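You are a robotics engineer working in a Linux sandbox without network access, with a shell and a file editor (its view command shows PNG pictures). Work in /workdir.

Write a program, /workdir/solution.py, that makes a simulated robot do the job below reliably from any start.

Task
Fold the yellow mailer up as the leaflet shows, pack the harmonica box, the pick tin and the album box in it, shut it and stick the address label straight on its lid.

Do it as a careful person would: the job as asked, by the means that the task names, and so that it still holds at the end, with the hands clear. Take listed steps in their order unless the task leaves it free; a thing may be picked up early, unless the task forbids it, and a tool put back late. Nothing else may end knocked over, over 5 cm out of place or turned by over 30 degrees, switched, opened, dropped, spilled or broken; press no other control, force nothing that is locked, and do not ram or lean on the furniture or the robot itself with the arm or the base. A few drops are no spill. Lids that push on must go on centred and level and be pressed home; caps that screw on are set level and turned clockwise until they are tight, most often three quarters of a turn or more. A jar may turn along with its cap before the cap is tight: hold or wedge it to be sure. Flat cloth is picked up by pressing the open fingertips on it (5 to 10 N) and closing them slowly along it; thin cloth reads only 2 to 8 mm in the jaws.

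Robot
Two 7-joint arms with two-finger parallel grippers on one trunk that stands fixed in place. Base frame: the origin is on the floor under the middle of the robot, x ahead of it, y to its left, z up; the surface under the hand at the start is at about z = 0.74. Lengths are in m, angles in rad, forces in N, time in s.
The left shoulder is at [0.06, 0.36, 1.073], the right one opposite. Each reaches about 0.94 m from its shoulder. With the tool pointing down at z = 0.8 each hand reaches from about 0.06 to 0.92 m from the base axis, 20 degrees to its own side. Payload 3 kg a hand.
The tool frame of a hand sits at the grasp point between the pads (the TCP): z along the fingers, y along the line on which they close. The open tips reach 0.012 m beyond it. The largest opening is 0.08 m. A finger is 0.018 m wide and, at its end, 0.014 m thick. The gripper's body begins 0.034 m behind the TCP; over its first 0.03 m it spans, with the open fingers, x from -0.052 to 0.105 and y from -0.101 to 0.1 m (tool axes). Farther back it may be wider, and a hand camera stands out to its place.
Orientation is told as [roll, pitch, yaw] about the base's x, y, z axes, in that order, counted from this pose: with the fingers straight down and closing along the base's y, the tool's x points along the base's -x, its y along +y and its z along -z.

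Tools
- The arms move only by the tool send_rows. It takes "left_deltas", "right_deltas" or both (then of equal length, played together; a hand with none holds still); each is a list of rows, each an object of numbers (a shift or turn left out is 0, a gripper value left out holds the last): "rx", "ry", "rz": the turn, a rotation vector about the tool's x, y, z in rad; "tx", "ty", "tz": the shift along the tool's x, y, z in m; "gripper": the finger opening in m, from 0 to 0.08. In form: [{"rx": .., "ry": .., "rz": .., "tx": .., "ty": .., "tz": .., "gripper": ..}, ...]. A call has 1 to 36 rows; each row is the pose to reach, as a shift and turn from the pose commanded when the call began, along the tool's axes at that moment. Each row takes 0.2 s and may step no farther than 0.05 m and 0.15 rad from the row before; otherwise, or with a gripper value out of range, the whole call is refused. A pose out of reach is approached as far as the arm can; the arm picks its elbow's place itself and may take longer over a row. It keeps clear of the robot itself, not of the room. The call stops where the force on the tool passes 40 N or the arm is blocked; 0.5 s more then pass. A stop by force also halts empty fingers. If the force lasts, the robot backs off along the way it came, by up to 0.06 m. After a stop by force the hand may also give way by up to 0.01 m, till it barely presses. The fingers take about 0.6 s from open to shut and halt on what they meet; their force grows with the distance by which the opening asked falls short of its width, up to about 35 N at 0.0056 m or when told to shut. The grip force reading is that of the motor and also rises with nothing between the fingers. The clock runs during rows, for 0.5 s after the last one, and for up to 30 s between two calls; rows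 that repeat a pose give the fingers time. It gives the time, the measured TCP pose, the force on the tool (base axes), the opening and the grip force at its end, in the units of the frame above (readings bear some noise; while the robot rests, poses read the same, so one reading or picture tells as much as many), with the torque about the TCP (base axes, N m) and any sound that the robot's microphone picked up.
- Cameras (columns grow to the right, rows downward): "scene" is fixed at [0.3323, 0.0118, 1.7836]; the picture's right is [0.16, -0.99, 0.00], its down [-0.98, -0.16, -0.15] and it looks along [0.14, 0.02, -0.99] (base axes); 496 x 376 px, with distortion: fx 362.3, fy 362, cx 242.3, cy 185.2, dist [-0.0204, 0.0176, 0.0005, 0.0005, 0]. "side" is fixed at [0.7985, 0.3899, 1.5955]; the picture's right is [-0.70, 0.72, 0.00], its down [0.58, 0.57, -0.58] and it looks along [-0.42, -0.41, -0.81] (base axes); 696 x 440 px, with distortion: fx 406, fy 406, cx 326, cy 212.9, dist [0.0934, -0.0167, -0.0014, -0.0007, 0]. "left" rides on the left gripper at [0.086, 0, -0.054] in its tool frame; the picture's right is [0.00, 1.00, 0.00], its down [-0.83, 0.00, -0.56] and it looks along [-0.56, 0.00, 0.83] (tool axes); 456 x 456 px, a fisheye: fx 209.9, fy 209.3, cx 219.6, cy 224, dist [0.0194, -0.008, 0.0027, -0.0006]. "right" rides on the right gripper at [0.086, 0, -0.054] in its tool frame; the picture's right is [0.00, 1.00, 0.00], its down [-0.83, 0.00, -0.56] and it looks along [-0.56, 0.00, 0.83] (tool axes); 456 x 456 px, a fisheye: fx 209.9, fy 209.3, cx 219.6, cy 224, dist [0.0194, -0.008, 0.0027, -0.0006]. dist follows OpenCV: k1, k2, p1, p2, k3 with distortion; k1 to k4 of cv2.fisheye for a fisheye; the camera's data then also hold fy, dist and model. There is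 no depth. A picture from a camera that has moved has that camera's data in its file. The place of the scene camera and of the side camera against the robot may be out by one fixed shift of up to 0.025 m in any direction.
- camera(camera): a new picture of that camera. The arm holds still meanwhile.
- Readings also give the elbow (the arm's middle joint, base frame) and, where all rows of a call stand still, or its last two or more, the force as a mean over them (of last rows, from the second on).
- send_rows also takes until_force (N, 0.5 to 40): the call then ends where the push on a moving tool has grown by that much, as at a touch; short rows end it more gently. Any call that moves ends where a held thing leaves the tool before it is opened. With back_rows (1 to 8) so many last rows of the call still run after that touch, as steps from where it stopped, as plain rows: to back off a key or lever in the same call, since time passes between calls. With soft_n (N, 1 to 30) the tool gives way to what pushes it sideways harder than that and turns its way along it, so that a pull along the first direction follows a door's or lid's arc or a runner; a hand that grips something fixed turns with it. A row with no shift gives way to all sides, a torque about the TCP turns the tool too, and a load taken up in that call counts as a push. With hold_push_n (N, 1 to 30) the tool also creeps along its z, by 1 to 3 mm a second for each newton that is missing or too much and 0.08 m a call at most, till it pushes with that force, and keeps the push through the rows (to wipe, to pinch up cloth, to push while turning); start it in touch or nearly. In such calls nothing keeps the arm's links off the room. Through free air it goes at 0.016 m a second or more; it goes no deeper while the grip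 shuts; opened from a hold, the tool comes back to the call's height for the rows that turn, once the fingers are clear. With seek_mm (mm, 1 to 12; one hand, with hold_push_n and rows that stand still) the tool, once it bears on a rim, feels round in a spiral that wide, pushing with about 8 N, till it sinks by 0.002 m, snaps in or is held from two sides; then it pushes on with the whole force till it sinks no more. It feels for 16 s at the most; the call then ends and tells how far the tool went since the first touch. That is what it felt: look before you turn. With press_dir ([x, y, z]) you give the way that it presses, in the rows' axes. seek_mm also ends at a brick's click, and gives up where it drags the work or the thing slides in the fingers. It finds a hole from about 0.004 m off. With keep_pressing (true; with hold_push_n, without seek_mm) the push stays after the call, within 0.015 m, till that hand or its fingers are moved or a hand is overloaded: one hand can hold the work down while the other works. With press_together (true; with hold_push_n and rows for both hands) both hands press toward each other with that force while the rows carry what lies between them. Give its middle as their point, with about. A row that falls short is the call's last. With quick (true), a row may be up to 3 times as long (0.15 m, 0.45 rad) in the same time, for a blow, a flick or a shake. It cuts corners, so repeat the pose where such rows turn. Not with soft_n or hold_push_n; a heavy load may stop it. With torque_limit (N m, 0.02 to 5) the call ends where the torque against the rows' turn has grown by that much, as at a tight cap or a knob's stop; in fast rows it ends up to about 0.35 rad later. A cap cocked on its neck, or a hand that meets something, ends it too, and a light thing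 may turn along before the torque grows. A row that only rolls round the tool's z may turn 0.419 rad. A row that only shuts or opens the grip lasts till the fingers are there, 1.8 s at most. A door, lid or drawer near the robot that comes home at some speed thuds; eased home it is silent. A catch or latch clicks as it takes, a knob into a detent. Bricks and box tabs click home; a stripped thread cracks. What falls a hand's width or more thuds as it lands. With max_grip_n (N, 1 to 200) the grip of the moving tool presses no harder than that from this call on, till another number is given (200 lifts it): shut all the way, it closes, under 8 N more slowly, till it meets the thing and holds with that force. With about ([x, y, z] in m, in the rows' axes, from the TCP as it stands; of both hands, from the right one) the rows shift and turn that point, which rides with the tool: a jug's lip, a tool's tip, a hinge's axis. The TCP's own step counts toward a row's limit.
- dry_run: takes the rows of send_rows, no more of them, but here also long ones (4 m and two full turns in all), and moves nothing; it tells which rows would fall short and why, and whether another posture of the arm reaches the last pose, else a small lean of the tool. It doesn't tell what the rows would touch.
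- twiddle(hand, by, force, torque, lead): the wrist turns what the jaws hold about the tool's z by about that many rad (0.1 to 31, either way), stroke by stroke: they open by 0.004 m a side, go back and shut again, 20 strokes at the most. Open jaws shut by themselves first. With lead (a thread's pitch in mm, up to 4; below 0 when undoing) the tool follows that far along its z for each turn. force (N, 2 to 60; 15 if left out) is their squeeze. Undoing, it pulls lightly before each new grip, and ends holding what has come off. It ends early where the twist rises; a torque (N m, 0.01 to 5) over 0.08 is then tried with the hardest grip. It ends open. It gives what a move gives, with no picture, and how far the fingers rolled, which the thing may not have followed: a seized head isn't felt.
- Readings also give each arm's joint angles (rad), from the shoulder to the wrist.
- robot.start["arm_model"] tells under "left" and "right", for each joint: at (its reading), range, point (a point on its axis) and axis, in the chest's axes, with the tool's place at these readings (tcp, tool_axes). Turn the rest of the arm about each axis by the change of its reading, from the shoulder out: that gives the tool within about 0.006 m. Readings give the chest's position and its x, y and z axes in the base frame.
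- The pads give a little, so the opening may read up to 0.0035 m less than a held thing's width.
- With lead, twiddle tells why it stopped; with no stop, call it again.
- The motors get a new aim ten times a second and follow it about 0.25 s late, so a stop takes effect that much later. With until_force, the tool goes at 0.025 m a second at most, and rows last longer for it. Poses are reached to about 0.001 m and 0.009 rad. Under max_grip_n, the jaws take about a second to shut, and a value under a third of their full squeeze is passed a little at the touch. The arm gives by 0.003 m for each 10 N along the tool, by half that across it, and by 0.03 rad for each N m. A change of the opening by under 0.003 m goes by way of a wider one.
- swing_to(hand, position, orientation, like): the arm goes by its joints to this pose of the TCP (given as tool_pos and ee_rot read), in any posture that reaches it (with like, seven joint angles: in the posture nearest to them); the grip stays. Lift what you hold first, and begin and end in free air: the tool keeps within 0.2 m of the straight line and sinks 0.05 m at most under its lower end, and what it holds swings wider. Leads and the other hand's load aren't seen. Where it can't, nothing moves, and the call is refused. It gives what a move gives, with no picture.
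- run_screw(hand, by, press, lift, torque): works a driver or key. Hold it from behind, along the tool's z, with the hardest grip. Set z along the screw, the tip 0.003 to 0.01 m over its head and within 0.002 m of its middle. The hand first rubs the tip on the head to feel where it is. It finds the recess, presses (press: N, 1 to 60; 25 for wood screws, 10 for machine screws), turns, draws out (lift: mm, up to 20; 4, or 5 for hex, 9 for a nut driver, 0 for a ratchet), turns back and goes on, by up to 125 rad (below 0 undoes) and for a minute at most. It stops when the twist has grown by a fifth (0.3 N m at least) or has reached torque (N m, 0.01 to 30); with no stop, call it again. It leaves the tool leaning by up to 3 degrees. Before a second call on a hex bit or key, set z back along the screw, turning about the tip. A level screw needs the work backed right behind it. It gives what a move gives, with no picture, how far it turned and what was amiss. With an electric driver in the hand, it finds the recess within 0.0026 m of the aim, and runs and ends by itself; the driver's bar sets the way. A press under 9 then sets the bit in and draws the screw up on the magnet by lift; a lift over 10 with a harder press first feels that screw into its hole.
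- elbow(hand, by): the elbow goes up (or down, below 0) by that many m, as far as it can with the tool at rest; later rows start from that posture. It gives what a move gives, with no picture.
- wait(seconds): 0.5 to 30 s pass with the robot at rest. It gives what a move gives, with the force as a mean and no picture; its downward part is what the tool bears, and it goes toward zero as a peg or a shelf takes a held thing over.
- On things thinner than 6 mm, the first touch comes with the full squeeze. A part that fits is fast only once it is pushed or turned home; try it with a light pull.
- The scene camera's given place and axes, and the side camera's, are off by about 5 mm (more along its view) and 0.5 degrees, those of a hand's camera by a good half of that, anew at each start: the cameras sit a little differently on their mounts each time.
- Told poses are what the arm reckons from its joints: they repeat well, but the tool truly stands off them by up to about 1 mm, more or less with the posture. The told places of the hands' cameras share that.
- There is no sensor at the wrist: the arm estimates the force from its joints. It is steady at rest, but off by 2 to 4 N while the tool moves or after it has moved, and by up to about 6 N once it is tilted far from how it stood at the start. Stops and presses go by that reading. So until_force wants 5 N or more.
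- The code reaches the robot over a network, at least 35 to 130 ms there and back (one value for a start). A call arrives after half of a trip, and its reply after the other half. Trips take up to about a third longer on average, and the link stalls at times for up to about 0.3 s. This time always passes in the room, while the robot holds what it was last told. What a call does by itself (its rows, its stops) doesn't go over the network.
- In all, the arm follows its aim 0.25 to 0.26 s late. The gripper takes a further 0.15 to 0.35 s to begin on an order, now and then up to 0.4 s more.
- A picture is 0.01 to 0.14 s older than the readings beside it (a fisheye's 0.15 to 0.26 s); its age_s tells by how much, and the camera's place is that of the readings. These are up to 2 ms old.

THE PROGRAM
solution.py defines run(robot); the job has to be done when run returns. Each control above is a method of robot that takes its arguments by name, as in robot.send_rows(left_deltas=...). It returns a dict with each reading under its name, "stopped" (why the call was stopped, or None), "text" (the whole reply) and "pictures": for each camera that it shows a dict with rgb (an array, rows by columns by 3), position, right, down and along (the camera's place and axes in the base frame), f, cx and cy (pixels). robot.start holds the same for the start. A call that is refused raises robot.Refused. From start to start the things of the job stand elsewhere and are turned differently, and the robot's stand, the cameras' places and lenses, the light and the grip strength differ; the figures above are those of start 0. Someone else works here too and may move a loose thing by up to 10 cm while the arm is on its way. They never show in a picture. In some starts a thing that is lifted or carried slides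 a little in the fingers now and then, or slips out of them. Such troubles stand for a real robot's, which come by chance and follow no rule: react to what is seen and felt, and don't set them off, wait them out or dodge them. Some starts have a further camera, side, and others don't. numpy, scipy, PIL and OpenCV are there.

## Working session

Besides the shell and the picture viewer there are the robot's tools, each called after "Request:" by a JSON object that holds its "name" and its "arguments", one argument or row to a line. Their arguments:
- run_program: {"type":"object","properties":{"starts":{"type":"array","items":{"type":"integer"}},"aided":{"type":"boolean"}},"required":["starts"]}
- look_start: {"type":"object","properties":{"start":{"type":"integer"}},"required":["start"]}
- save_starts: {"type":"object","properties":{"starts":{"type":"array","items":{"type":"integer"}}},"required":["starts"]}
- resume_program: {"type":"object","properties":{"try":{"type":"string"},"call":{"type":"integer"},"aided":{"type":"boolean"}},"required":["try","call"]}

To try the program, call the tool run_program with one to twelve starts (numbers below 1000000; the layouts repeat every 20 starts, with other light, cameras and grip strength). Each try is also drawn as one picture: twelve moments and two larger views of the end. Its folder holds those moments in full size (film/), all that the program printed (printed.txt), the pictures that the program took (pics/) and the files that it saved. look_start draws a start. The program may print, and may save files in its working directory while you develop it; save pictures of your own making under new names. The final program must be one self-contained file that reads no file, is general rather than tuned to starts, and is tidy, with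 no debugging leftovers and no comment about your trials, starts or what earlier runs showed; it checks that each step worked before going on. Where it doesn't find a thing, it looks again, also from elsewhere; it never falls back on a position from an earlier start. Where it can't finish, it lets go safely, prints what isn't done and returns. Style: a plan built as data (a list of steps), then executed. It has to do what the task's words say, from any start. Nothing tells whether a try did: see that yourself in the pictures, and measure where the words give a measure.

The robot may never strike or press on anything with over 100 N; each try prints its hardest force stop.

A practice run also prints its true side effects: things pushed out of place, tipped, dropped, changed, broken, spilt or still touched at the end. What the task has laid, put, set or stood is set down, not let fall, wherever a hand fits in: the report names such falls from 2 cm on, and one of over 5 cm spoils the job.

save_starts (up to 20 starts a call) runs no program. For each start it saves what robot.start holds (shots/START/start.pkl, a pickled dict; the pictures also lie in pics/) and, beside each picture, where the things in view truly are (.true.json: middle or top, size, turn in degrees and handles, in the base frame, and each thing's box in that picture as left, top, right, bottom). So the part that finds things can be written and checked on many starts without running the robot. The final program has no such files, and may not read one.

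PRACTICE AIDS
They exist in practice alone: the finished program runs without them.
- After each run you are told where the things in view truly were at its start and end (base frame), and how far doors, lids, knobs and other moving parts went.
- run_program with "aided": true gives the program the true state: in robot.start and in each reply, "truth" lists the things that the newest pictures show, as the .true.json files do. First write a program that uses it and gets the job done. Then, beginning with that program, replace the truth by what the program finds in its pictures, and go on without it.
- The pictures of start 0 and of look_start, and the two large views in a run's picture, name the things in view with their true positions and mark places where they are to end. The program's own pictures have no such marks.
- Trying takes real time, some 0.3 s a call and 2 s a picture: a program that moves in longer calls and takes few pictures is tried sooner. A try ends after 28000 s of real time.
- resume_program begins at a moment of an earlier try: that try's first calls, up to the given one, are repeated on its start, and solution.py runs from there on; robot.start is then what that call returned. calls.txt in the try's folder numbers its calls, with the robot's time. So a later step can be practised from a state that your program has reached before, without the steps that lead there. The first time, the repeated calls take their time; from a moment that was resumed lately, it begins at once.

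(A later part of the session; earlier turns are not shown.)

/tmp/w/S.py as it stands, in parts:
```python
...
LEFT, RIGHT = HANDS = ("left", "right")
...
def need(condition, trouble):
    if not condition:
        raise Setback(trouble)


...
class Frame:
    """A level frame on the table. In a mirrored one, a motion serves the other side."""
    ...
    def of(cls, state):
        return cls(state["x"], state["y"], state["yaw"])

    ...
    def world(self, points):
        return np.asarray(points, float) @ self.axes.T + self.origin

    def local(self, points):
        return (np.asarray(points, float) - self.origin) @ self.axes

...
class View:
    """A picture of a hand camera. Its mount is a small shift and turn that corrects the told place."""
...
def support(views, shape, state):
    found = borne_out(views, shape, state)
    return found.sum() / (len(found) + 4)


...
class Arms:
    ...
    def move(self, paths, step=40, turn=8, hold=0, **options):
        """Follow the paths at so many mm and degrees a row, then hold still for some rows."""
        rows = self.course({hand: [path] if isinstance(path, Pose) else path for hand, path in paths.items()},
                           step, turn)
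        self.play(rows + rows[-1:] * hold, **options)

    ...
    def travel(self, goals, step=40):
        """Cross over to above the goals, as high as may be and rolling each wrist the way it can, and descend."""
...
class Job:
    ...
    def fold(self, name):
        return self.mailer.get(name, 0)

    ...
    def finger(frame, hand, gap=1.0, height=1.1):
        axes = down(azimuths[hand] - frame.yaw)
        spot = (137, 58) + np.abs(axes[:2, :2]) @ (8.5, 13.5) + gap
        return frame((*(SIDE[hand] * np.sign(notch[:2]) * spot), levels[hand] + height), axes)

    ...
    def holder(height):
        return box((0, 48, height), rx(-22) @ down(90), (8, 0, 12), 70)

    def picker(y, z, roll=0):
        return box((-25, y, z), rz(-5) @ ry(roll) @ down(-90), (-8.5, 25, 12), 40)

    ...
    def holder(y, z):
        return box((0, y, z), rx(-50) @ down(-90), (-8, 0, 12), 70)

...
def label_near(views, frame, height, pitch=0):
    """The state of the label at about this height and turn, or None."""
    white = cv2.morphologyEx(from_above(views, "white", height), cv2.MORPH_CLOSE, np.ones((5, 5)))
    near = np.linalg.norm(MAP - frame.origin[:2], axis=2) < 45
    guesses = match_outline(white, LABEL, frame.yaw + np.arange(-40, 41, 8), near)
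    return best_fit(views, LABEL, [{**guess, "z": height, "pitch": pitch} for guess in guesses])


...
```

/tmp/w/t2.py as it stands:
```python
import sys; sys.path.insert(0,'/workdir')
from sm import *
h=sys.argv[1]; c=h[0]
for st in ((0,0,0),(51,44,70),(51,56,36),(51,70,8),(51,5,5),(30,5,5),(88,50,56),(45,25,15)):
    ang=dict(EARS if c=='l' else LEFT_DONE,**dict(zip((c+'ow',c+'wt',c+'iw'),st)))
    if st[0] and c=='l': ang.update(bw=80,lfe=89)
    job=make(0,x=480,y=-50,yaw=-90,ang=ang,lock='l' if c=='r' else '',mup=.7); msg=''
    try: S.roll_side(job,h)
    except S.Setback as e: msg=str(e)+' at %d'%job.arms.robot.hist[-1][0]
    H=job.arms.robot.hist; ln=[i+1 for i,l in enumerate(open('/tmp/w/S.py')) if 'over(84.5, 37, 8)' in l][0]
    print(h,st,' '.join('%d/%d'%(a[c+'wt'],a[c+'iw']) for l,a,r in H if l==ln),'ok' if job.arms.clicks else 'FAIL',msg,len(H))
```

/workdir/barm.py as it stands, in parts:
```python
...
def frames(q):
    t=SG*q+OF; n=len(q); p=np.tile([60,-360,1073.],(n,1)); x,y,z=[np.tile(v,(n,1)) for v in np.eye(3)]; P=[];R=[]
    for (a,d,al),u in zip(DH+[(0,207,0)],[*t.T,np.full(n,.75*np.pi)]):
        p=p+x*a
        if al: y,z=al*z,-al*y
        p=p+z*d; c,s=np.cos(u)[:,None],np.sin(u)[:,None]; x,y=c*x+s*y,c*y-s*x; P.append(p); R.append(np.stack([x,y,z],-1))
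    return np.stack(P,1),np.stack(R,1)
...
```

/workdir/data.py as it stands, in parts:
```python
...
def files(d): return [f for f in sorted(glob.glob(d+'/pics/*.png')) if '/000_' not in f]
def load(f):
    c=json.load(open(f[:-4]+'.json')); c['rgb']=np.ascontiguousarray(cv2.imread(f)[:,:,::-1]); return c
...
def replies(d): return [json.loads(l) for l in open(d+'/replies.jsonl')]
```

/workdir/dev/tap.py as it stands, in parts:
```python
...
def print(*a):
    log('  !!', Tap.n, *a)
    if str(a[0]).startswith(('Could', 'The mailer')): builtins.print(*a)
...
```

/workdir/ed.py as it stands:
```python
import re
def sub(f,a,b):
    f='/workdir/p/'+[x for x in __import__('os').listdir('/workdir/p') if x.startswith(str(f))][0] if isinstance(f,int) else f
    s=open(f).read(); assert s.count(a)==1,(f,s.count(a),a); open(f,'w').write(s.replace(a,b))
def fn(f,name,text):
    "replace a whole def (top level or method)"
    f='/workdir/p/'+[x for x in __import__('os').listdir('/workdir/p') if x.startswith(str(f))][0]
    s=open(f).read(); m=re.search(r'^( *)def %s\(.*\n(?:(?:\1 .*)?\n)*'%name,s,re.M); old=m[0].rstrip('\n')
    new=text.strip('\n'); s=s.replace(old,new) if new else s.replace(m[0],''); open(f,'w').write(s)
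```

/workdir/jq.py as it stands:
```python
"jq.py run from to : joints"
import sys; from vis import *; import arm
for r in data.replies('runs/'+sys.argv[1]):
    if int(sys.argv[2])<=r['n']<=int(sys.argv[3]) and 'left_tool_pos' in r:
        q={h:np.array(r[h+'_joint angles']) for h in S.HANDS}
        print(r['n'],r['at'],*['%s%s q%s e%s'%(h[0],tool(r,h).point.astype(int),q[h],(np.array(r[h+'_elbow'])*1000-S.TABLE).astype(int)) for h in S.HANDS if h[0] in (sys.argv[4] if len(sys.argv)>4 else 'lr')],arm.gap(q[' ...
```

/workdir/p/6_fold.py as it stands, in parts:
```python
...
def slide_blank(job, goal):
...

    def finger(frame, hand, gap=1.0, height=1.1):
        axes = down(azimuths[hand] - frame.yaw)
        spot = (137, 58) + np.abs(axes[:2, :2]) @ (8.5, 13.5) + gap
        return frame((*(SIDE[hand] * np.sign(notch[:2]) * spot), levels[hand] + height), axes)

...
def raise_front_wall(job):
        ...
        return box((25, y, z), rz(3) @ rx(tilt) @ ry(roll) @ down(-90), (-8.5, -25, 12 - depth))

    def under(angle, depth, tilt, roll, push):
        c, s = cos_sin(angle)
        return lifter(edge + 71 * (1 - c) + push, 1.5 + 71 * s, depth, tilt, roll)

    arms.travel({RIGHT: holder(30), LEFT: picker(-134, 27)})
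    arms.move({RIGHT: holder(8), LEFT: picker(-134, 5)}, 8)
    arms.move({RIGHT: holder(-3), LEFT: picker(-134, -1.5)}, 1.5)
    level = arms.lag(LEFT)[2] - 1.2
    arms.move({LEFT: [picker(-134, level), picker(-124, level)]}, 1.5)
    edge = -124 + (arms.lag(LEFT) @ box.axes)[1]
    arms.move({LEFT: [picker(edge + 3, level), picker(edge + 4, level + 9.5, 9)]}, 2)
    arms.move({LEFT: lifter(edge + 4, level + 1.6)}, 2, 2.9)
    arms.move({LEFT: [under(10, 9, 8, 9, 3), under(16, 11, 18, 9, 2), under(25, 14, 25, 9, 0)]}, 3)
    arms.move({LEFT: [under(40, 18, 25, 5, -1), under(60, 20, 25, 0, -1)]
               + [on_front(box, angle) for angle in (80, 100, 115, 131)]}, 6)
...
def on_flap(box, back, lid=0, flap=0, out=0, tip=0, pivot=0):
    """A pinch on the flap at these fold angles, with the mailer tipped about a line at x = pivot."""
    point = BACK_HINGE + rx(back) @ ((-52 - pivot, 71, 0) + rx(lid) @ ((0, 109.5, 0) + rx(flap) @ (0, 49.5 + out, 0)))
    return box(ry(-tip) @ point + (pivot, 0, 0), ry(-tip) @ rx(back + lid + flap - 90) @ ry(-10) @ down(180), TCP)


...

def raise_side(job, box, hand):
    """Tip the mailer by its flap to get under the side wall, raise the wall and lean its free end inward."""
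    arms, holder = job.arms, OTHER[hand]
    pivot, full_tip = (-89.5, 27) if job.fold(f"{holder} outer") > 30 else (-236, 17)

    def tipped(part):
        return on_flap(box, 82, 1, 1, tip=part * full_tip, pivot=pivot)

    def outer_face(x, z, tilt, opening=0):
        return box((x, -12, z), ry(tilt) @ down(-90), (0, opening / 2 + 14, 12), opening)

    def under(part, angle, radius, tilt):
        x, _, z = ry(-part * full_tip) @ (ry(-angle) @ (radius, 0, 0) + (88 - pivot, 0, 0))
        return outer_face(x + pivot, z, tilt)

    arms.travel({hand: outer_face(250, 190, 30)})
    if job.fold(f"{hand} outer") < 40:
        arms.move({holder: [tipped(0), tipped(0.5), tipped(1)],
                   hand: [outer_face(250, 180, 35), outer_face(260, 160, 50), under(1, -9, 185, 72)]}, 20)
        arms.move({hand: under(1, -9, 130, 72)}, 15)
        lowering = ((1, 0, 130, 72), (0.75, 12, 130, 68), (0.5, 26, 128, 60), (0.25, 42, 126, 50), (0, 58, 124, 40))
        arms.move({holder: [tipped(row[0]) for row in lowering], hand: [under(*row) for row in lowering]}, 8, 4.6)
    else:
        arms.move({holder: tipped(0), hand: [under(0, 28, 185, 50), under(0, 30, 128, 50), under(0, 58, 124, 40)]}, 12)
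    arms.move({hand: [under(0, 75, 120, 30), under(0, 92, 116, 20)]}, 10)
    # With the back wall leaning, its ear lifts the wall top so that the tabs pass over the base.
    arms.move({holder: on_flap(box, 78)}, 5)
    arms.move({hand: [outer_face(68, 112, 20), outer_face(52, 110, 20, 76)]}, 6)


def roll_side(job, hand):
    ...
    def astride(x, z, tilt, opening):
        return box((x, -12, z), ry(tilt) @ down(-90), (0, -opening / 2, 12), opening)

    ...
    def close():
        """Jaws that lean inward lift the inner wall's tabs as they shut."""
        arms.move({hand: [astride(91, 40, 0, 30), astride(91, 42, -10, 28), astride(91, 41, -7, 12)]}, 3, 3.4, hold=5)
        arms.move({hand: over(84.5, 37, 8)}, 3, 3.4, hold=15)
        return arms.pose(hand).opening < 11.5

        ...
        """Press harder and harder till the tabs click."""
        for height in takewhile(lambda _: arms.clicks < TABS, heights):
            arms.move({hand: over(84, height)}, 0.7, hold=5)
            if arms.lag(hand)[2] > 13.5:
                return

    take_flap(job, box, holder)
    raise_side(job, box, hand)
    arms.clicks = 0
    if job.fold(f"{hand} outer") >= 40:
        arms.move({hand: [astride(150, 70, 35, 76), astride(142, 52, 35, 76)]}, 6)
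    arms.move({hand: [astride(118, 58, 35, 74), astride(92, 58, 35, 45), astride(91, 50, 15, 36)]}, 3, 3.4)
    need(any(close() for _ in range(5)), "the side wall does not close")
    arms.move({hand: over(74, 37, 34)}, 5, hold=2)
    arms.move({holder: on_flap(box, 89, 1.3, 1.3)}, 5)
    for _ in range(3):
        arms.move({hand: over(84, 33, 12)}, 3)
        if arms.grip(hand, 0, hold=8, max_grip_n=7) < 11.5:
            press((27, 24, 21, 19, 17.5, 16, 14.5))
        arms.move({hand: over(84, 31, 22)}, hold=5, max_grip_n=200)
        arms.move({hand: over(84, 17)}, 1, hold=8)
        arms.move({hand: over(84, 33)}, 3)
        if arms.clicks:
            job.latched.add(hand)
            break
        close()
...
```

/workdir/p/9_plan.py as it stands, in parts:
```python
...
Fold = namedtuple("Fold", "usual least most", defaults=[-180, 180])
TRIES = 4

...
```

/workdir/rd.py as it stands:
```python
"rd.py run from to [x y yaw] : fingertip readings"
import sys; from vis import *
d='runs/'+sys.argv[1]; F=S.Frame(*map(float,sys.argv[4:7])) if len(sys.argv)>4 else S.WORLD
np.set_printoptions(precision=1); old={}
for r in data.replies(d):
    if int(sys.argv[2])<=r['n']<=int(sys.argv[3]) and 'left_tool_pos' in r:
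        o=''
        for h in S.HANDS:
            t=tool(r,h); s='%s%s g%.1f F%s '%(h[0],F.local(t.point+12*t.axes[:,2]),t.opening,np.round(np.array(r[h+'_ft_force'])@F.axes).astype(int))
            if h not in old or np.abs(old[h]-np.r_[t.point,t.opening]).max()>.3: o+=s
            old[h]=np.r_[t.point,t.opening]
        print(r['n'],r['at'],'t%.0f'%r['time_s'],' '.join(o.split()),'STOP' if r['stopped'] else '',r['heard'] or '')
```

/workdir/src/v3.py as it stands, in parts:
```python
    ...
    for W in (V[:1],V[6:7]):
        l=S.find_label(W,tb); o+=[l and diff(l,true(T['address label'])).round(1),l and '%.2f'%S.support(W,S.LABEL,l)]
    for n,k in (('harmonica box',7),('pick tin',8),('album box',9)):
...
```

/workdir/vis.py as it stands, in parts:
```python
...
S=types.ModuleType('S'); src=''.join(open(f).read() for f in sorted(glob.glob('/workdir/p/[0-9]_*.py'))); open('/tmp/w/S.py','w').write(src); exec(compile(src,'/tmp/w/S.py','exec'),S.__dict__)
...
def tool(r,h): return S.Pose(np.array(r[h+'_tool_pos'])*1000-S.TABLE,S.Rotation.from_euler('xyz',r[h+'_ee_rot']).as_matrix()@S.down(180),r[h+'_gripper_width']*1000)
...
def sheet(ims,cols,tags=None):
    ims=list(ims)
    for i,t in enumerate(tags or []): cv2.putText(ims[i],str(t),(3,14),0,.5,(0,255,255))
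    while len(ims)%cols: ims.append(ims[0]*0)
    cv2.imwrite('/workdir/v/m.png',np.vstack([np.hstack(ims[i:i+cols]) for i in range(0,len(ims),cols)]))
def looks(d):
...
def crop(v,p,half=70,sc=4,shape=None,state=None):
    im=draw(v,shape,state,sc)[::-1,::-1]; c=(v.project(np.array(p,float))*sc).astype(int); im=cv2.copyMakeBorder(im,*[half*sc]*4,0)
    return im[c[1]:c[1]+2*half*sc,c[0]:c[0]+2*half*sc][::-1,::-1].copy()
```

View /workdir/v/m.png

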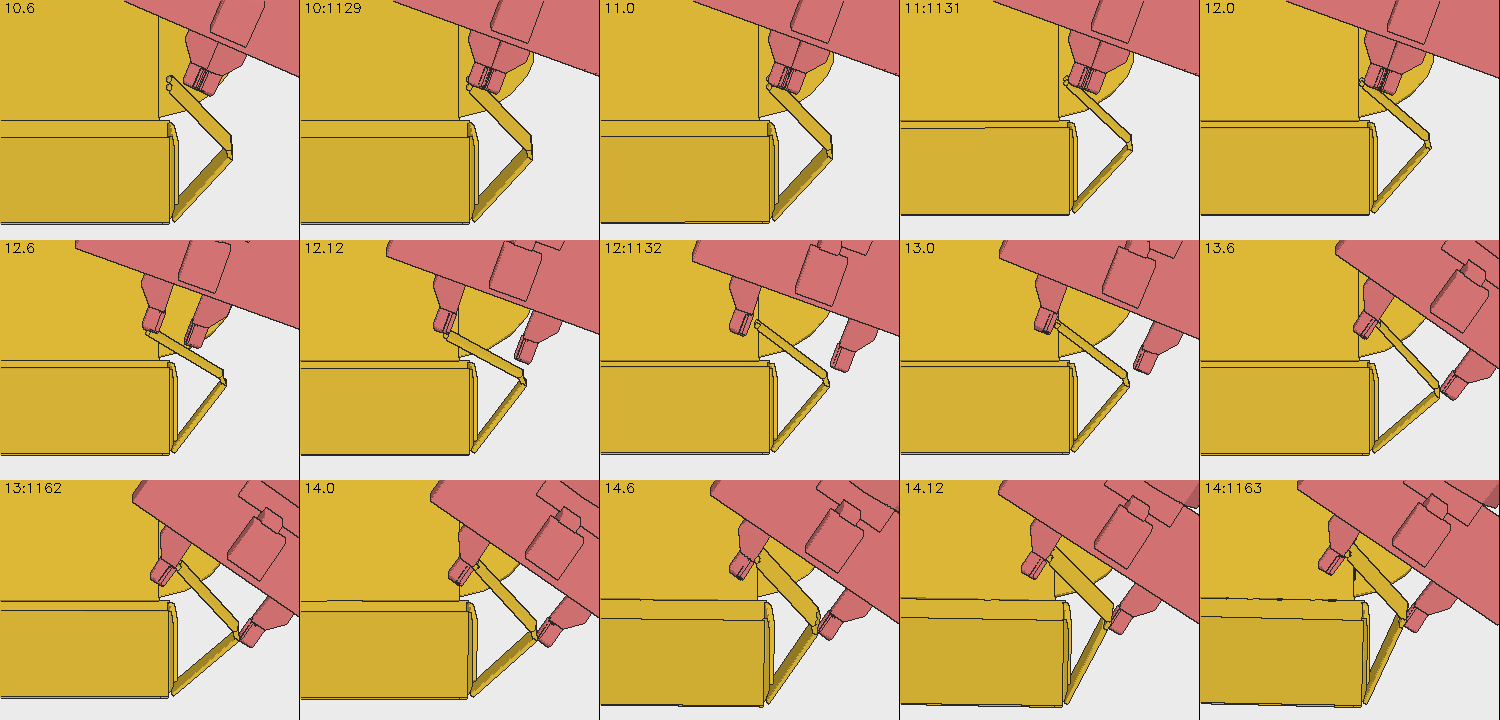

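```bash
cd /workdir && python3 - <<'EOF'
from ed import *
s=open('p/6_fold.py').read()
i=s.index('    if job.fold(f"{hand} outer") < 40:'); j=s.index('    arms.move({hand: [under(0, 75')
s=s[:i]+'''    arms.move({holder: [tipped(0), tipped(0.5), tipped(1)],
               hand: [outer_face(250, 180, 35), outer_face(260, 160, 50), under(1, -9, 185, 72)]}, 20)
    arms.move({hand: under(1, -9, 130, 72)}, 15)
    lowering = ((1, 0, 130, 72), (0.75, 12, 130, 68), (0.5, 26, 128, 60), (0.25, 42, 126, 50), (0, 58, 124, 40))
    arms.move({holder: [tipped(row[0]) for row in lowering], hand: [under(*row) for row in lowering]}, 8, 4.6)
'''+s[j:]
i=s.index('    raise_side(job, box, hand)\n'); j=s.index('    need(any(close()')
s=s[:i]+'''    arms.clicks = 0
    if job.fold(f"{hand} outer") < 44:
        raise_side(job, box, hand)
        arms.move({hand: astride(118, 58, 35, 74)}, 3, 3.4)
    else:
        arms.travel({hand: astride(260, 60, 50, 60)})
        arms.move({hand: astride(127, 48, 50, 60), holder: on_flap(box, 78)}, 8)
        arms.move({hand: astride(100, 55, 45, 64)}, 3, 3.4)
    arms.move({hand: [astride(92, 58, 35, 45), astride(91, 50, 15, 36)]}, 3, 3.4)
'''+s[j:]
open('p/6_fold.py','w').write(s)
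EOF
python3 /tmp/w/t2.py left > /tmp/w/o1 & python3 /tmp/w/t2.py right > /tmp/w/o2; wait; cat /tmp/w/o1 /tmp/w/o2
```

```text
left (0, 0, 0) 59/119 ok  32
left (51, 44, 70) 63/116 ok  26
left (51, 56, 36) 69/110 79/101 ok  34
left (51, 70, 8) 73/107 ok  26
left (51, 5, 5) 62/117 ok  27
left (30, 5, 5) 61/118 ok  32
left (88, 50, 56) 66/113 72/107 ok  33
left (45, 25, 15) 62/117 ok  32
right (0, 0, 0) 75/105 ok  34
right (51, 44, 70) 65/114 ok  26
right (51, 56, 36) 90/90 ok  24
right (51, 70, 8) 90/90 ok  24
right (51, 5, 5) 75/104 ok  27
right (30, 5, 5) 78/102 ok  30
right (88, 50, 56) 72/107 ok  26
right (45, 25, 15) 77/103 ok  30
```

```bash
cd /workdir && sed -n '893p;898p;925,928p' runs/032_start110/solution.py; python3 rd.py 032_start110 95 97 528 -150 180; python3 rd.py 032_start110 111 113 528 -156 180;python3 rd.py 032_start110 127 133 528 -156 180; python3 rd.py 032_start105 68 72; python3 rd.py 032_start101 80 83;  python3 jq.py 032_start105 72 72 r; python3 jq.py 032_start101 83 83 r
```

```text
    arms.move({hand: finger(frames[0], hand, 9, -1.5) for hand in HANDS}, 1)
    arms.move({hand: [finger(frame, hand) for frame in frames] for hand in HANDS}, 11)
    arms.move({LEFT: [picker(edge + 3, level), picker(edge + 4, level + 9.5, 9)]}, 2)
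    arms.move({LEFT: lifter(edge + 4, level + 1.6)}, 2, 2.9)
    arms.move({LEFT: [under(10, 9, 8, 9, 3), under(16, 11, 18, 9, 2), under(25, 14, 25, 9, 0)]}, 3)
    arms.move({LEFT: [under(40, 18, 25, 5, -1), under(60, 20, 25, 0, -1)]
95 raise_front_wall:925 t176 l[ -1.8 -137.4 5.6] g40.1 F[ 0 -7 2] r[-1. 41. 6.6] g70.0 F[ 5 0 19]  
96 raise_front_wall:926 t178 l[ 1. -136.2 5.7] g39.6 F[-1 -6 1] r[-1.2 41.3 6.6] g70.0 F[ 5 1 19]  
97 raise_front_wall:927 t179 l[ -0.6 -136.1 7. ] g40.0 F[-1 1 1] r[-1.6 41.2 7. ] g70.0 F[ 1 -1 2] STOP 
111 raise_front_wall:923 t207 l[ 0.5 -138.5 0.5] g39.8 F[ 1 -8 2] r[-2.3 40.2 6.7] g70.3 F[ 5 -1 20]  
112 raise_front_wall:925 t208 l[ -0.7 -137.4 5.7] g40.3 F[-1 -5 0] r[-2.7 40.7 6.8] g70.3 F[ 4 -1 18]  
113 raise_front_wall:926 t209 l[ 0.8 -136. 5.7] g40.0 F[ 1 -1 0] STOP 
127 raise_front_wall:923 t236 l[ 0.7 -136.9 0.3] g40.0 F[ 1 -7 2] r[-2.8 41.5 6.6] g70.1 F[ 5 0 20]  
128 raise_front_wall:925 t238 l[ -0.7 -135.7 5.7] g40.4 F[-1 -6 0] r[-3. 42.2 6.8] g70.1 F[ 5 0 20]  
129 raise_front_wall:926 t239 l[ 1.7 -134.6 5.5] g40.1 F[ 1 -5 0]  
130 raise_front_wall:927 t241 l[ -0.7 -128.4 18.1] g40.0 F[ 1 -9 0] r[-4.6 44.7 7. ] g70.1 F[ 2 5 20]  
131 raise_front_wall:928 t246 l[ -0.7 -28.5 41.4] g40.1 F[ 1 -3 1] r[-4.7 44.8 6.6] g70.1 F[ 1 5 18]  
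132 raise_front_wall:930 t251   
133 raise_front_wall:931 t254 l[ 2.1 -149.6 150.6] g40.1 F[0 0 0]  
68 slide_blank:892 t117 l[361.1 83.6 7.8] g0.0 F[ 0 -2 -2] r[ 576.6 -202.9 8.1] g0.0 F[-1 1 1]  
69 slide_blank:893 t120 l[361.8 83.2 0.4] g0.0 F[ 0 -1 4] r[ 576.7 -203.2 -0.2] g0.0 F[-2 -1 3]  
70 slide_blank:896 t121 l[371. 77.3 1.5] g0.0 F[ 2 -2 -1] r[ 567.3 -197.1 1. ] g0.0 F[0 0 0]  
71 slide_blank:898 t129 l[497.3 148.5 1.7] g0.0 F[3 6 0] r[ 377.5 -179.5 0. ] g0.0 F[ -3 -10 -1]  
72 slide_blank:898 t134 l[614.8 94.7 3.3] g0.0 F[ 0 -2 -2] r[324.7 -96.1 0.5] g0.4 F[ 1 -2 1] STOP 
80 slide_blank:892 t157 l[483. 149.3 8.3] g0.0 F[-2 0 2] r[ 388.7 -201.2 8.1] g0.0 F[-1 1 1]  
81 slide_blank:893 t159 l[483.4 149.2 0.8] g0.0 F[-2 1 5] r[ 388.7 -201.4 -0.1] g0.0 F[0 1 4]  
82 slide_blank:896 t161 l[483.7 138.7 1.8] g0.0 F[0 3 2] r[ 388.2 -190.5 1.2] g0.0 F[ 0 -1 2]  
83 slide_blank:898 t167 l[608.1 88.1 2.9] g0.0 F[3 0 1] r[ 328.1 -104.9 0.7] g0.0 F[-1 -1 1] STOP 
72 slide_blank:898 r[324 -95  12] q[ 0.72  0.36  0.03  2.73 -0.14  0.07  0.89] e[ 199 -234  600] (159, 5, 6) STOP
83 slide_blank:898 r[ 328 -104   12] q[ 0.6   0.36  0.06  2.73 -0.44  0.06  1.09] e[ 212 -250  599] (152, 5, 6) STOP
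```

```bash
cd /workdir && python3 - <<'EOF'
from ed import *
sub(6,'''    arms.move({hand: finger(frames[0], hand, 9, -1.5) for hand in HANDS}, 1)
''','''    arms.move({hand: finger(frames[0], hand, 9, -1.5) for hand in HANDS}, 0.5)
''')
sub(6,'height=1.1','height=1.4')
sub(6,'for frame in frames] for hand in HANDS}, 11)','for frame in frames] for hand in HANDS}, 9)')
sub(6,'{RIGHT: holder(-3), LEFT: picker(-134, -1.5)}, 1.5','{RIGHT: holder(-1.8), LEFT: picker(-134, -1.5)}, 1')
sub(9,'TRIES = 4','TRIES = 6')
EOF
python3 rd.py 032_start104 26 48 | cut -c1-150; python3 - <<'EOF'
import json
for l in open('/workdir/runs/032_start104/replies.jsonl'):
    r=json.loads(l)
    if r['n'] in (25,41,42,43,44,45,53): print(r['n'],[(t['name'][:5],[round(1000*c) for c in t['centre']],round(t['yaw'])) for t in r.get('truth',[]) if t['name'] in ('album box','pick tin','harmonica box')])
EOF
```

```text
26 stand_aside:778 t47 l[299.7 659.8 320.1] g0.0 F[0 1 1] r[ 400.4 -188.6 319.9] g0.0 F[-1 1 0]  
27 stand_alone:783 t48 r[ 456.4 -306.5 319.8] g0.0 F[0 1 0]  
28 pick_up:1247 t52 l[299.4 659.9 320.1] g0.0 F[1 2 2] r[ 449.5 -307.3 85.7] g75.4 F[0 0 2]  
29 pick_up:1248 t53 r[ 449.5 -307.3 85.3] g75.4 F[0 0 2]  
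31 pick_up:1256 t54 l[299.9 659.8 319.9] g0.0 F[1 1 1] r[ 450.4 -305.5 34. ] g46.5 F[-1 -1 2]  
32 pick_up:1257 t56 r[ 450. -305.7 4.5] g46.5 F[0 1 1]  
33 pick_up:1258 t58 r[ 449.9 -305.9 4.4] g31.5 F[0 1 1]  
34 pick_up:1260 t59 l[300.2 659.7 319.9] g0.0 F[1 1 0] r[ 450. -305.9 44. ] g31.5 F[1 0 0]  
35 clear_the_way:1291 t62 l[299.9 659.8 319.9] g0.0 F[1 2 0] r[ 672.1 -388. 44.8] g31.5 F[-1 0 1]  
36 clear_the_way:1293 t64 r[ 672.5 -387.9 4.9] g31.5 F[0 1 1]  
37 clear_the_way:1294 t66 r[ 672.6 -387.9 4.9] g46.3 F[0 1 1]  
38 rise:775 t68 r[ 671.7 -388.2 319.6] g46.3 F[-1 0 0]  
39 stand_alone:783 t70 r[ 456.1 -303.3 320. ] g46.3 F[1 0 1]  
40 pick_up:1247 t74 r[ 376.7 -315.4 85.1] g75.4 F[-1 0 2]  
41 pick_up:1248 t75 r[ 376.3 -315.1 85. ] g75.4 F[-1 0 1]  
43 pick_up:1256 t77 r[ 363.9 -315.3 29.7] g54.3 F[-1 1 0]  
44 pick_up:1257 t78 r[ 364.4 -314.5 4.3] g54.3 F[-1 0 2]  
45 pick_up:1258 t81 r[ 364.4 -314.6 4.2] g0.0 F[-1 0 0]  
46 let_go:1481 t82   
47 let_go:1482 t84 r[ 364.2 -315. 54.2] g0.0 F[ 0 0 -1]  
48 rise:775 t86 r[ 364.4 -315.3 320.2] g0.0 F[-1 0 0]  
25 [('harmo', [450, -306, 750], -100), ('pick ', [270, -259, 748], -56), ('album', [363, -315, 748], 69)]
41 [('harmo', [672, -388, 750], -180), ('pick ', [270, -259, 748], -56), ('album', [363, -315, 748], 69)]
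42 [('harmo', [672, -388, 750], -180), ('pick ', [270, -259, 748], -56), ('album', [363, -315, 748], 69)]
43 [('harmo', [672, -388, 750], -180), ('pick ', [270, -259, 748], -56), ('album', [304, -369, 748], 67)]
44 [('harmo', [672, -388, 750], -180), ('pick ', [270, -259, 748], -56), ('album', [304, -369, 748], 67)]
45 [('harmo', [672, -388, 750], -180), ('pick ', [270, -259, 748], -56), ('album', [304, -369, 748], 67)]
53 [('harmo', [672, -388, 750], -180), ('pick ', [270, -259, 748], -56), ('album', [304, -369, 748], 67)]
```

```bash
cd /workdir && cat p/2_see.py
```

```text
# ---------------------------------------------------------------- seeing

CELL = 4
MAP_CORNER = np.array([40.0, -720.0])
MAP = np.stack(np.mgrid[:240, :360], -1) * CELL + MAP_CORNER


class View:
    """A picture of a hand camera. Its mount is a small shift and turn that corrects the told place."""

    def __init__(self, hand, picture, tool, mount):
        self.hand, self.lens = hand, picture
        self.told_eye = 1000 * np.array(picture["position"]) - TABLE
        self.told_axes = np.array([picture[key] for key in ("right", "down", "along")]).T
        self.set_mount(mount)
        self.rgb = cv2.GaussianBlur(np.asarray(picture["rgb"], np.float32), (0, 0), 0.8)
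        self.valid = self.unhidden(tool)
        self.colours = self.classify()
        self.cuts = cv2.morphologyEx(200 * (self.rgb[..., 2] + 3) / (self.rgb[..., 1] + 12), cv2.MORPH_TOPHAT, np.ones((5, 5)))
        self.card = (1.3 * self.colours["yellow"] - 0.7 * self.colours["table"] - 0.3 * self.valid)[::2, ::2]

    def set_mount(self, mount):
        self.eye = self.told_eye + self.told_axes @ mount[:3]
        self.axes = self.told_axes @ Rotation.from_rotvec(np.radians(mount[3:])).as_matrix()

    def spread(self, angle):
        return angle * np.polyval([*self.lens["dist"][::-1], 1], angle ** 2)

    def unhidden(self, tool):
        """The pixels inside the lens's circle that the camera's own hand leaves free."""
        rows, columns = np.indices(self.rgb.shape[:2])
        x, y = (columns - self.lens["cx"]) / self.lens["f"], (rows - self.lens["cy"]) / self.lens["fy"]
        radius, angles = np.hypot(x, y) + 1e-9, np.linspace(0, 1.7, 50)
        angle = np.interp(radius, self.spread(angles), angles)
        rays = np.dstack([x, y, radius / np.tan(angle)]) @ self.axes.T @ tool.axes
        eye = (self.eye - tool.point) @ tool.axes
        free = radius * self.lens["f"] < 0.49 * len(rows)
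        for plane in (21, 10, 0, -10):
            hits = eye + rays * (plane - eye[0]) / np.minimum(rays[..., :1], -1e-6)
            out, depth = np.abs(hits[..., 1]) - tool.opening / 2, hits[..., 2]
            finger = (depth < 15) & (out > -3) & (out < np.clip(13 - 0.9 * depth, 18, 36))
            free &= (depth > -30) if plane > 10 else ~finger
        return free

    def classify(self):
        """Masks of the colours, told apart by hue after the cast seen on the table is taken out."""
        red, green, blue = np.moveaxis(np.log(cv2.GaussianBlur(self.rgb, (0, 0), 0.8) + 4), -1, 0)
        a, b = red - green, green - blue
        plain = self.valid & (np.abs(a) < 0.14) & (np.abs(b - 0.25) < 0.25)
        plain = plain if plain.any() else self.valid
        a -= np.clip(np.median(a[plain]), -0.07, 0.07)
        b -= np.clip(np.median(b[plain]) - 0.2, -0.1, 0.1)
        light = blue - np.median(blue[plain])
        masks = {"yellow": (b > 0.8) & (a > 0.1) & (a < 0.25 + 0.16 * b),
                 "orange": (b > 0.5) & (a > 0.3 + 0.16 * b) & (a < 0.3 + 0.5 * b),
                 "red": (a > 0.27 + 0.7 * b) & (b > 0.1 - 0.5 * a) & (b > -0.12),
                 "purple": (a > 0.12) & (b < np.maximum(0.06 - 0.5 * a, -0.15)),
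                 "table": (a > -0.13) & (a < 0.02 + 0.3 * b) & (np.abs(b - 0.37) < 0.33) & (np.abs(light + 0.1) < 0.7),
                 "white": np.clip(3 * light - 0.3, 0, 1) * (np.abs(a - 0.12) < 0.13) * (np.abs(b - 0.25) < 0.25),
                 "dark": np.clip(-2 * light, 0, 1) * (np.abs(a) < 0.2) * (b > -0.15)}
        return {name: mask * self.valid for name, mask in masks.items()}

    def project(self, points):
        x, y, z = np.moveaxis((points - self.eye) @ self.axes, -1, 0)
        radius = np.hypot(x, y) + 1e-9
        scale = self.spread(np.minimum(np.arctan2(radius, z), 1.7)) / radius
        return np.stack([self.lens["cx"] + self.lens["f"] * x * scale,
                         self.lens["cy"] + self.lens["fy"] * y * scale], -1)

    @staticmethod
    def sample(image, pixels):
        return cv2.remap(np.asarray(image, np.float32), np.float32(pixels), None, cv2.INTER_LINEAR)

    def fill(self, outlines, shrink=1):
        mask = np.zeros(self.rgb[::shrink, ::shrink, 0].shape, np.uint8)
        for outline in outlines:
            pixels = np.round(self.project(outline) * 16 / shrink).astype(np.int32)
            cv2.fillPoly(mask, [pixels], 1, shift=4)
        return mask > 0


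def from_above(views, colour, height):
    """A map of the share of the views that see this colour on a level plane."""
    points = np.dstack([MAP, np.full(MAP.shape[:2], height)])
    seen, coloured = 0, 0
    for view in views:
        pixels = view.project(points)
        seen += view.sample(view.valid, pixels)
        coloured += view.sample(view.colours[colour], pixels)
    return coloured / np.maximum(seen, 1)


def stencil(outlines, yaw, radius):
    """Outlines turned by yaw and drawn to the map's scale about its middle cell."""
    cells = int(radius / CELL)
    image = np.zeros((2 * cells + 1,) * 2, np.uint8)
    for outline in outlines:
        corners = np.array(outline, float)[:, :2] @ rz(yaw)[:2, :2].T / CELL + cells
        cv2.fillPoly(image, [np.round(corners[:, ::-1] * 16).astype(np.int32)], 1, shift=4)
    return image.astype(np.float32)


def correlate(image, kernel):
    return cv2.filter2D(image.astype(np.float32), -1, kernel, borderType=cv2.BORDER_CONSTANT)


def match_outline(share, shape, yaws, allowed=1, count=3):
    """The few distinct places where a flat shape best covers a colour that ends around it."""
    outlines = [plate.corners for plate in shape.plates.values()]
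    radius = np.linalg.norm(np.vstack(outlines), axis=1).max() + 30
    scores, found = [], []
    for yaw in yaws:
        inside = stencil(outlines, yaw, radius)
        around = cv2.dilate(inside, np.ones((9, 9))) - inside
        scores.append(correlate(share, inside / inside.sum() - around / around.sum()) * allowed)
    scores = np.array(scores)
    while len(found) < count and scores.max() > 0.2:
        turn, row, column = np.unravel_index(scores.argmax(), scores.shape)
        x, y = MAP[row, column]
        found.append({"x": x, "y": y, "yaw": float(yaws[turn])})
        scores[:, np.linalg.norm(MAP - (x, y), axis=2) < 11] = 0
    return found


Match = namedtuple("Match", "view index offset normal pixel strength")


def match_edges(view, shape, state, reach):
    """Look up to reach pixels across each visible edge for where the colour ends or the card's cut shows."""
    shows, offset, across, cut = shape.edges(state, view.eye)
    points = np.vstack(shape.rims(state)) + offset
    pixel = view.project(points)
    normal = view.project(points + np.cross(points - view.eye, across) * 1e-3) - pixel
    normal = normal[:, ::-1] * (1, -1) / (np.linalg.norm(normal, axis=1, keepdims=True) + 1e-9)
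    shifts = np.arange(-reach - 1.5, reach + 1.6, 0.5)
    line = pixel[:, None] + shifts[:, None] * normal[:, None]
    index = np.flatnonzero(shows & (view.sample(view.valid, line).min(1) > 0.99))
    profile = shape.tint(view.sample(view.rgb, line))
    drop = np.where(cut[:, None], view.sample(view.cuts, line)[:, 2:-2], profile[:, :-4] - profile[:, 4:])[index]
    shifts = shifts[3:-3]
    peaks = np.where((drop[:, 1:-1] >= drop[:, :-2]) & (drop[:, 1:-1] > drop[:, 2:]), drop[:, 1:-1], 0)
    best = (peaks * np.exp(-0.5 * (shifts / reach) ** 2)).argmax(1)
    rows = np.arange(len(index))
    before, at, after = (drop[rows, best + k] for k in range(3))
    shift = shifts[best] + np.clip(0.25 * (after - before) / np.maximum(2 * at - before - after, 1e-3), -0.5, 0.5)
    strength = np.clip((peaks[rows, best] - 4) / 6, 0, 1)
    return Match(view, index, offset[index], normal[index], pixel[index] + shift[:, None] * normal[index], strength)


def misses(match, rim):
    return ((match.view.project(rim[match.index] + match.offset) - match.pixel) * match.normal).sum(1)


def fit(views, shape, state, spread, reaches=(8, 4, 2.5), mounts=None):
    """Adjust the state's entries named in spread, and the mounts if given, till the edges agree."""
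    names = list(spread)
    scale = np.r_[list(spread.values()), [3, 3, 3, 0.4, 0.4, 0.4] * len(mounts or ())]
    start = np.array([state.get(name, 0) for name in names])

    def apply(steps):
        values = steps * scale
        if mounts:
            mounts.update(zip(list(mounts), values[len(names):].reshape(-1, 6)))
            for view in views:
                view.set_mount(mounts[view.hand])
        return {**state, **dict(zip(names, start + values[:len(names)]))}

    def errors(steps, matches, softness):
        rim = np.vstack(shape.rims(apply(steps)))
        error = np.concatenate([misses(match, rim) for match in matches]) / softness
        weight = np.concatenate([match.strength for match in matches]) * softness
        return np.r_[weight * np.sign(error) * np.sqrt(np.log1p(error ** 2)), steps]

    steps = np.zeros(len(scale))
    for reach in reaches:
        current = apply(steps)
        matches = [match_edges(view, shape, current, reach) for view in views]
        steps = least_squares(errors, steps, args=(matches, reach / 4), method="lm", ftol=1e-4).x
    return apply(steps)


def borne_out(views, shape, state):
    """For each point of the visible edges, how clearly the pictures show an edge there."""
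    rim = np.vstack(shape.rims(state))
    matches = [match_edges(view, shape, state, 2.5) for view in views]
    return np.concatenate([match.strength * (np.abs(misses(match, rim)) < 1.5) for match in matches])


def support(views, shape, state):
    found = borne_out(views, shape, state)
    return found.sum() / (len(found) + 4)


def find_table(views):
    """A map of the table top: the hull of the largest patch of its colour."""
    patches = cv2.morphologyEx(np.uint8(from_above(views, "table", 0) > 0.6), cv2.MORPH_OPEN, np.ones((7, 7)))
    joined = patches | cv2.dilate(np.uint8(from_above(views, "yellow", 0) > 0.5), np.ones((5, 5)))
    _, labels, stats, _ = cv2.connectedComponentsWithStats(joined)
    need(len(stats) > 1, "the table is not in sight")
    cells = np.argwhere((labels == 1 + stats[1:, cv2.CC_STAT_AREA].argmax()) & (patches > 0))
    return cv2.fillConvexPoly(np.zeros_like(patches), cv2.convexHull(np.int32(cells[:, ::-1])), 1)


def best_fit(views, shape, guesses, least=0.55):
    """The guess that the pictures bear out best once it is fitted, or None."""
    states = [fit(views, shape, guess, {"x": 15, "y": 15, "yaw": 10}) for guess in guesses]
    shares = [support(views, shape, state) for state in states]
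    return states[np.argmax(shares)] if max(shares, default=0) > least else None


def find_blank(views):
    """The state of the mailer while it lies flat, or None."""
    return best_fit(views, MAILER, match_outline(from_above(views, "yellow", 3), MAILER, range(0, 360, 6)))


def card_covered(views, state):
    rims = MAILER.rims(state)
    return sum(view.card[view.fill(rims, 2)].sum() for view in views)


def agreement(views, state):
    return card_covered(views, state) + 6 * (borne_out(views, MAILER, state) - 0.5).sum()


def shift_onto_card(views, state):
    """Slide and turn the mailer's outline, in ever finer steps, to where it covers the card best."""
    for size in (48, 24, 12, 6, 3):
        while True:
            moves = [{**state, name: state[name] + sign * size * scale}
                     for name, scale in (("x", 1), ("y", 1), ("yaw", 0.4)) for sign in (1, -1)]
            best = max([state] + moves, key=partial(card_covered, views))
            if best is state:
                break
            state = best
    return state


def sweep_folds(views, state, names, score):
    """Set each of these folds to the angle that scores best, near ones preferred."""
    for name in names:
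        angles = sorted(np.r_[state.get(name, 0), -72:145:5], key=lambda angle: abs(angle - state.get(name, 0)))
        scores = [score(views, {**state, name: angle}) - rank for rank, angle in enumerate(angles)]
        state = {**state, name: angles[np.argmax(scores)]}
    return state


def track_mailer(views, guesses, loose, soft):
    """The mailer's state near one of the guesses, or None. Loose folds may be anywhere, soft ones a little off."""
    spread = {"x": 15, "y": 15, "yaw": 8, **dict.fromkeys(soft, 3), **dict.fromkeys(loose, 8)}
    states = []
    for guess in guesses:
        state = sweep_folds(views, shift_onto_card(views, guess), loose, card_covered)
        state = fit(views, MAILER, shift_onto_card(views, state), spread)
        states.append(fit(views, MAILER, sweep_folds(views, state, loose, agreement), spread, (4, 2.5)))
        if support(views, MAILER, states[-1]) > 0.85:
            return states[-1]
    best = max(states, key=partial(agreement, views))
    return best if support(views, MAILER, best) > 0.55 else None


def find_item(views, name, table, z=0):
    """The state of an item that lies flat at about this height, or None."""
    share = from_above(views, ITEMS[name].colour, z + ITEMS[name].height - 4)
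    share = cv2.morphologyEx(share, cv2.MORPH_CLOSE, np.ones((5, 5))) * cv2.dilate(table, np.ones((3, 3)))
    guesses = match_outline(share, SHAPES[name], range(0, 180, 10), cv2.erode(table, np.ones((5, 5))))
    return best_fit(views, SHAPES[name], [{**guess, "z": z} for guess in guesses], 0.45)


def find_label(views):
    """The label's state on its dark feeder, which juts it out toward the robot, or None."""
    white, dark = (from_above(views, colour, FEEDER_TOP) for colour in ("white", "dark"))
    white = cv2.morphologyEx(white, cv2.MORPH_CLOSE, np.ones((5, 5)))
    guesses = match_outline(white, LABEL, range(-180, 0, 8), cv2.blur(dark, (33, 33)) > 0.12, 5)
    return best_fit(views, LABEL, [{**guess, "z": FEEDER_TOP} for guess in guesses], 0.65)
```

```bash
cd /workdir
python3 - <<'EOF'
from vis import *
d='runs/032_start102'; L=looks(d); M={h:np.array(m) for h,m in L[480]['mounts'].items()}
R={r['n']:r for r in data.replies(d)}; F=data.files(d); k=0; last=None; P={}
for n,r in R.items():
    if 'left_tool_pos' in r: last=r
    for h in r['shown']: P[n]=(h,F[k],last); k+=1
ims=[];tags=[]
box=S.Frame.of(L[443]['true']); place=S.Frame(*box.world(S.LABEL_PLACE)[:2],box.yaw)
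for n in P:
    if 446<n<=480 and P[n][0] in S.HANDS:
        h,f,last=P[n]; v=S.View(h,data.load(f),tool(last,h),M[h]); t=[t for t in R[n].get('truth',[]) if t['name']=='address label']
        st=S.label_near([v],place,S.LID_TOP+41,-35) if len(ims)==1 else S.label_near([v],box,S.LID_TOP) if n>478 else None
        print(n,R[n]['at'],t and (box.local(np.array(t[0]['centre'])*1000-S.TABLE),t[0]['yaw']-box.yaw),st and (box.local((st['x'],st['y'],st['z'])),st['yaw']-box.yaw,S.support([v],S.LABEL,st)))
        ims.append(crop(v,box.world((22,0,90)) if ims else v.eye+v.axes[:,2]*100,100,2,S.LABEL if st else None,st)); tags.append(n)
sheet(ims,4,tags)
EOF
python3 rd.py 032_start102 444 476 472 -128 180 | cut -c1-140
```

```text
448 view:769 (array([ -68., -351.,   75.]), -267.0) None
461 view:769 (array([ 22.,  -5., 114.]), -360.0) (array([ 20.62,  -5.48, 116.  ]), np.float64(0.4825559432515263), np.float32(0.75803226))
464 view:769 (array([22.,  2., 84.]), -360.0) None
468 view:769 (array([22.,  2., 83.]), -360.0) None
470 view:769 (array([22., -1., 75.]), -359.0) None
479 view:769 (array([22., -1., 72.]), -359.0) (array([21.95, -0.78, 75.  ]), np.float64(1.4680736129572551), np.float32(0.9622642))
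480 view:769 (array([22., -1., 72.]), -359.0) (array([21.72, -0.13, 75.  ]), np.float64(2.070699061176356), np.float32(0.9622642))
444 stand_aside:778 t1034 l[ 50.4 -147.5 320.1] g0.0 F[1 0 0] r[172.5 531.5 319.3] g0.0 F[-2 -1 1]  
445 stand_alone:783 t1036 l[ -69.4 -350. 320.1] g0.0 F[ 1 -1 1] r[171.8 531.7 319.3] g0.0 F[-1 0 1]  
446 peel_label:1358 t1038 l[ -84.8 -351.6 170.3] g0.0 F[ 2 -1 0]  
447 peel_label:1359 t1039   
449 peel_label:1369 t1041 l[ -84.7 -352.4 240. ] g0.0 F[ 1 -1 0]  
450 peel_label:1370 t1045 l[ -46.3 -349.2 193.7] g0.0 F[-2 -3 2]  
451 peel_label:1371 t1047 l[ -28.3 -348. 74.4] g36.0 F[-1 -4 3]  
452 peel_label:1372 t1053 l[ -44.5 -349.6 92.3] g8.1 F[-2 -3 1]  
453 peel_label:1374 t1055 l[ -41.1 -348.5 89.9] g0.3 F[-2 -3 3]  
454 peel_label:1376 t1059 l[ -55. -349.6 151. ] g0.3 F[-1 -3 2]  
455 peel_label:1377 t1061 l[ -55.2 -349.8 263.5] g0.3 F[-1 -3 2]  
456 stick_label:1400 t1068 l[ 20.7 -99. 320.2] g0.3 F[ 1 -1 0]  
457 stick_label:1401 t1071 r[ 21.1 261.3 320. ] g0.0 F[-2 0 0]  
458 stick_label:1402 t1075 l[ 21.2 -31.6 136. ] g0.3 F[-1 -2 1]  
459 stick_label:1403 t1080 l[ 21.5 -31.6 136.3] g0.3 F[-1 -2 1] r[ 21.8 71.6 130.9] g0.0 F[0 0 1]  
460 stick_label:1404 t1081 l[ 21.2 -31.8 136. ] g0.3 F[-1 -2 0] r[ 21.2 71.7 132. ] g0.0 F[0 0 1]  
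462 stick_label:1407 t1084 l[ 21.1 -31.3 89.6] g0.3 F[-1 -2 0]  
463 stick_label:1408 t1085   
465 stick_label:1410 t1087 r[21.5 26.6 89.2] g0.0 F[0 1 1]  
466 stick_label:1411 t1095 r[21.4 2. 84.3] g0.0 F[-1 1 1]  
467 stick_label:1411 t1096 l[ 21.3 -31.6 88.4] g0.3 F[-2 -4 -3] r[19.9 2.7 81.7] g0.0 F[ 1 2 20]  
469 stick_label:1413 t1100 l[ 21.1 -50.8 106.4] g8.5 F[-2 -2 0] r[19.7 2.4 80.6] g0.0 F[ 0 2 16]  
471 stick_label:1415 t1101 l[ 22. -130.9 192.7] g8.5 F[-1 -2 -1]  
472 stick_label:1416 t1109 l[ 21. -131.3 192.9] g8.5 F[-1 -2 0] r[ 21.8 -32.6 82.3] g0.0 F[0 0 8]  
473 stick_label:1416 t1111 l[ 21.4 -131.5 193.2] g8.5 F[ 0 -2 0] r[ 21.1 -32.7 79.1] g0.0 F[ 5 -2 22]  
474 stick_label:1417 t1114 l[ 21.1 -131.3 193. ] g8.5 F[ 0 -2 0] r[ 21.3 -33.4 101.8] g0.0 F[-2 1 1]  
475 rise:775 t1115 l[ 20.9 -130.9 325.3] g8.5 F[-1 -2 0] r[ 21.4 -32.8 324.9] g0.0 F[ 0 0 -1]  
476 watch:790 t1118 r[ 49.1 209.8 319.8] g0.0 F[-1 -1 0]  
```

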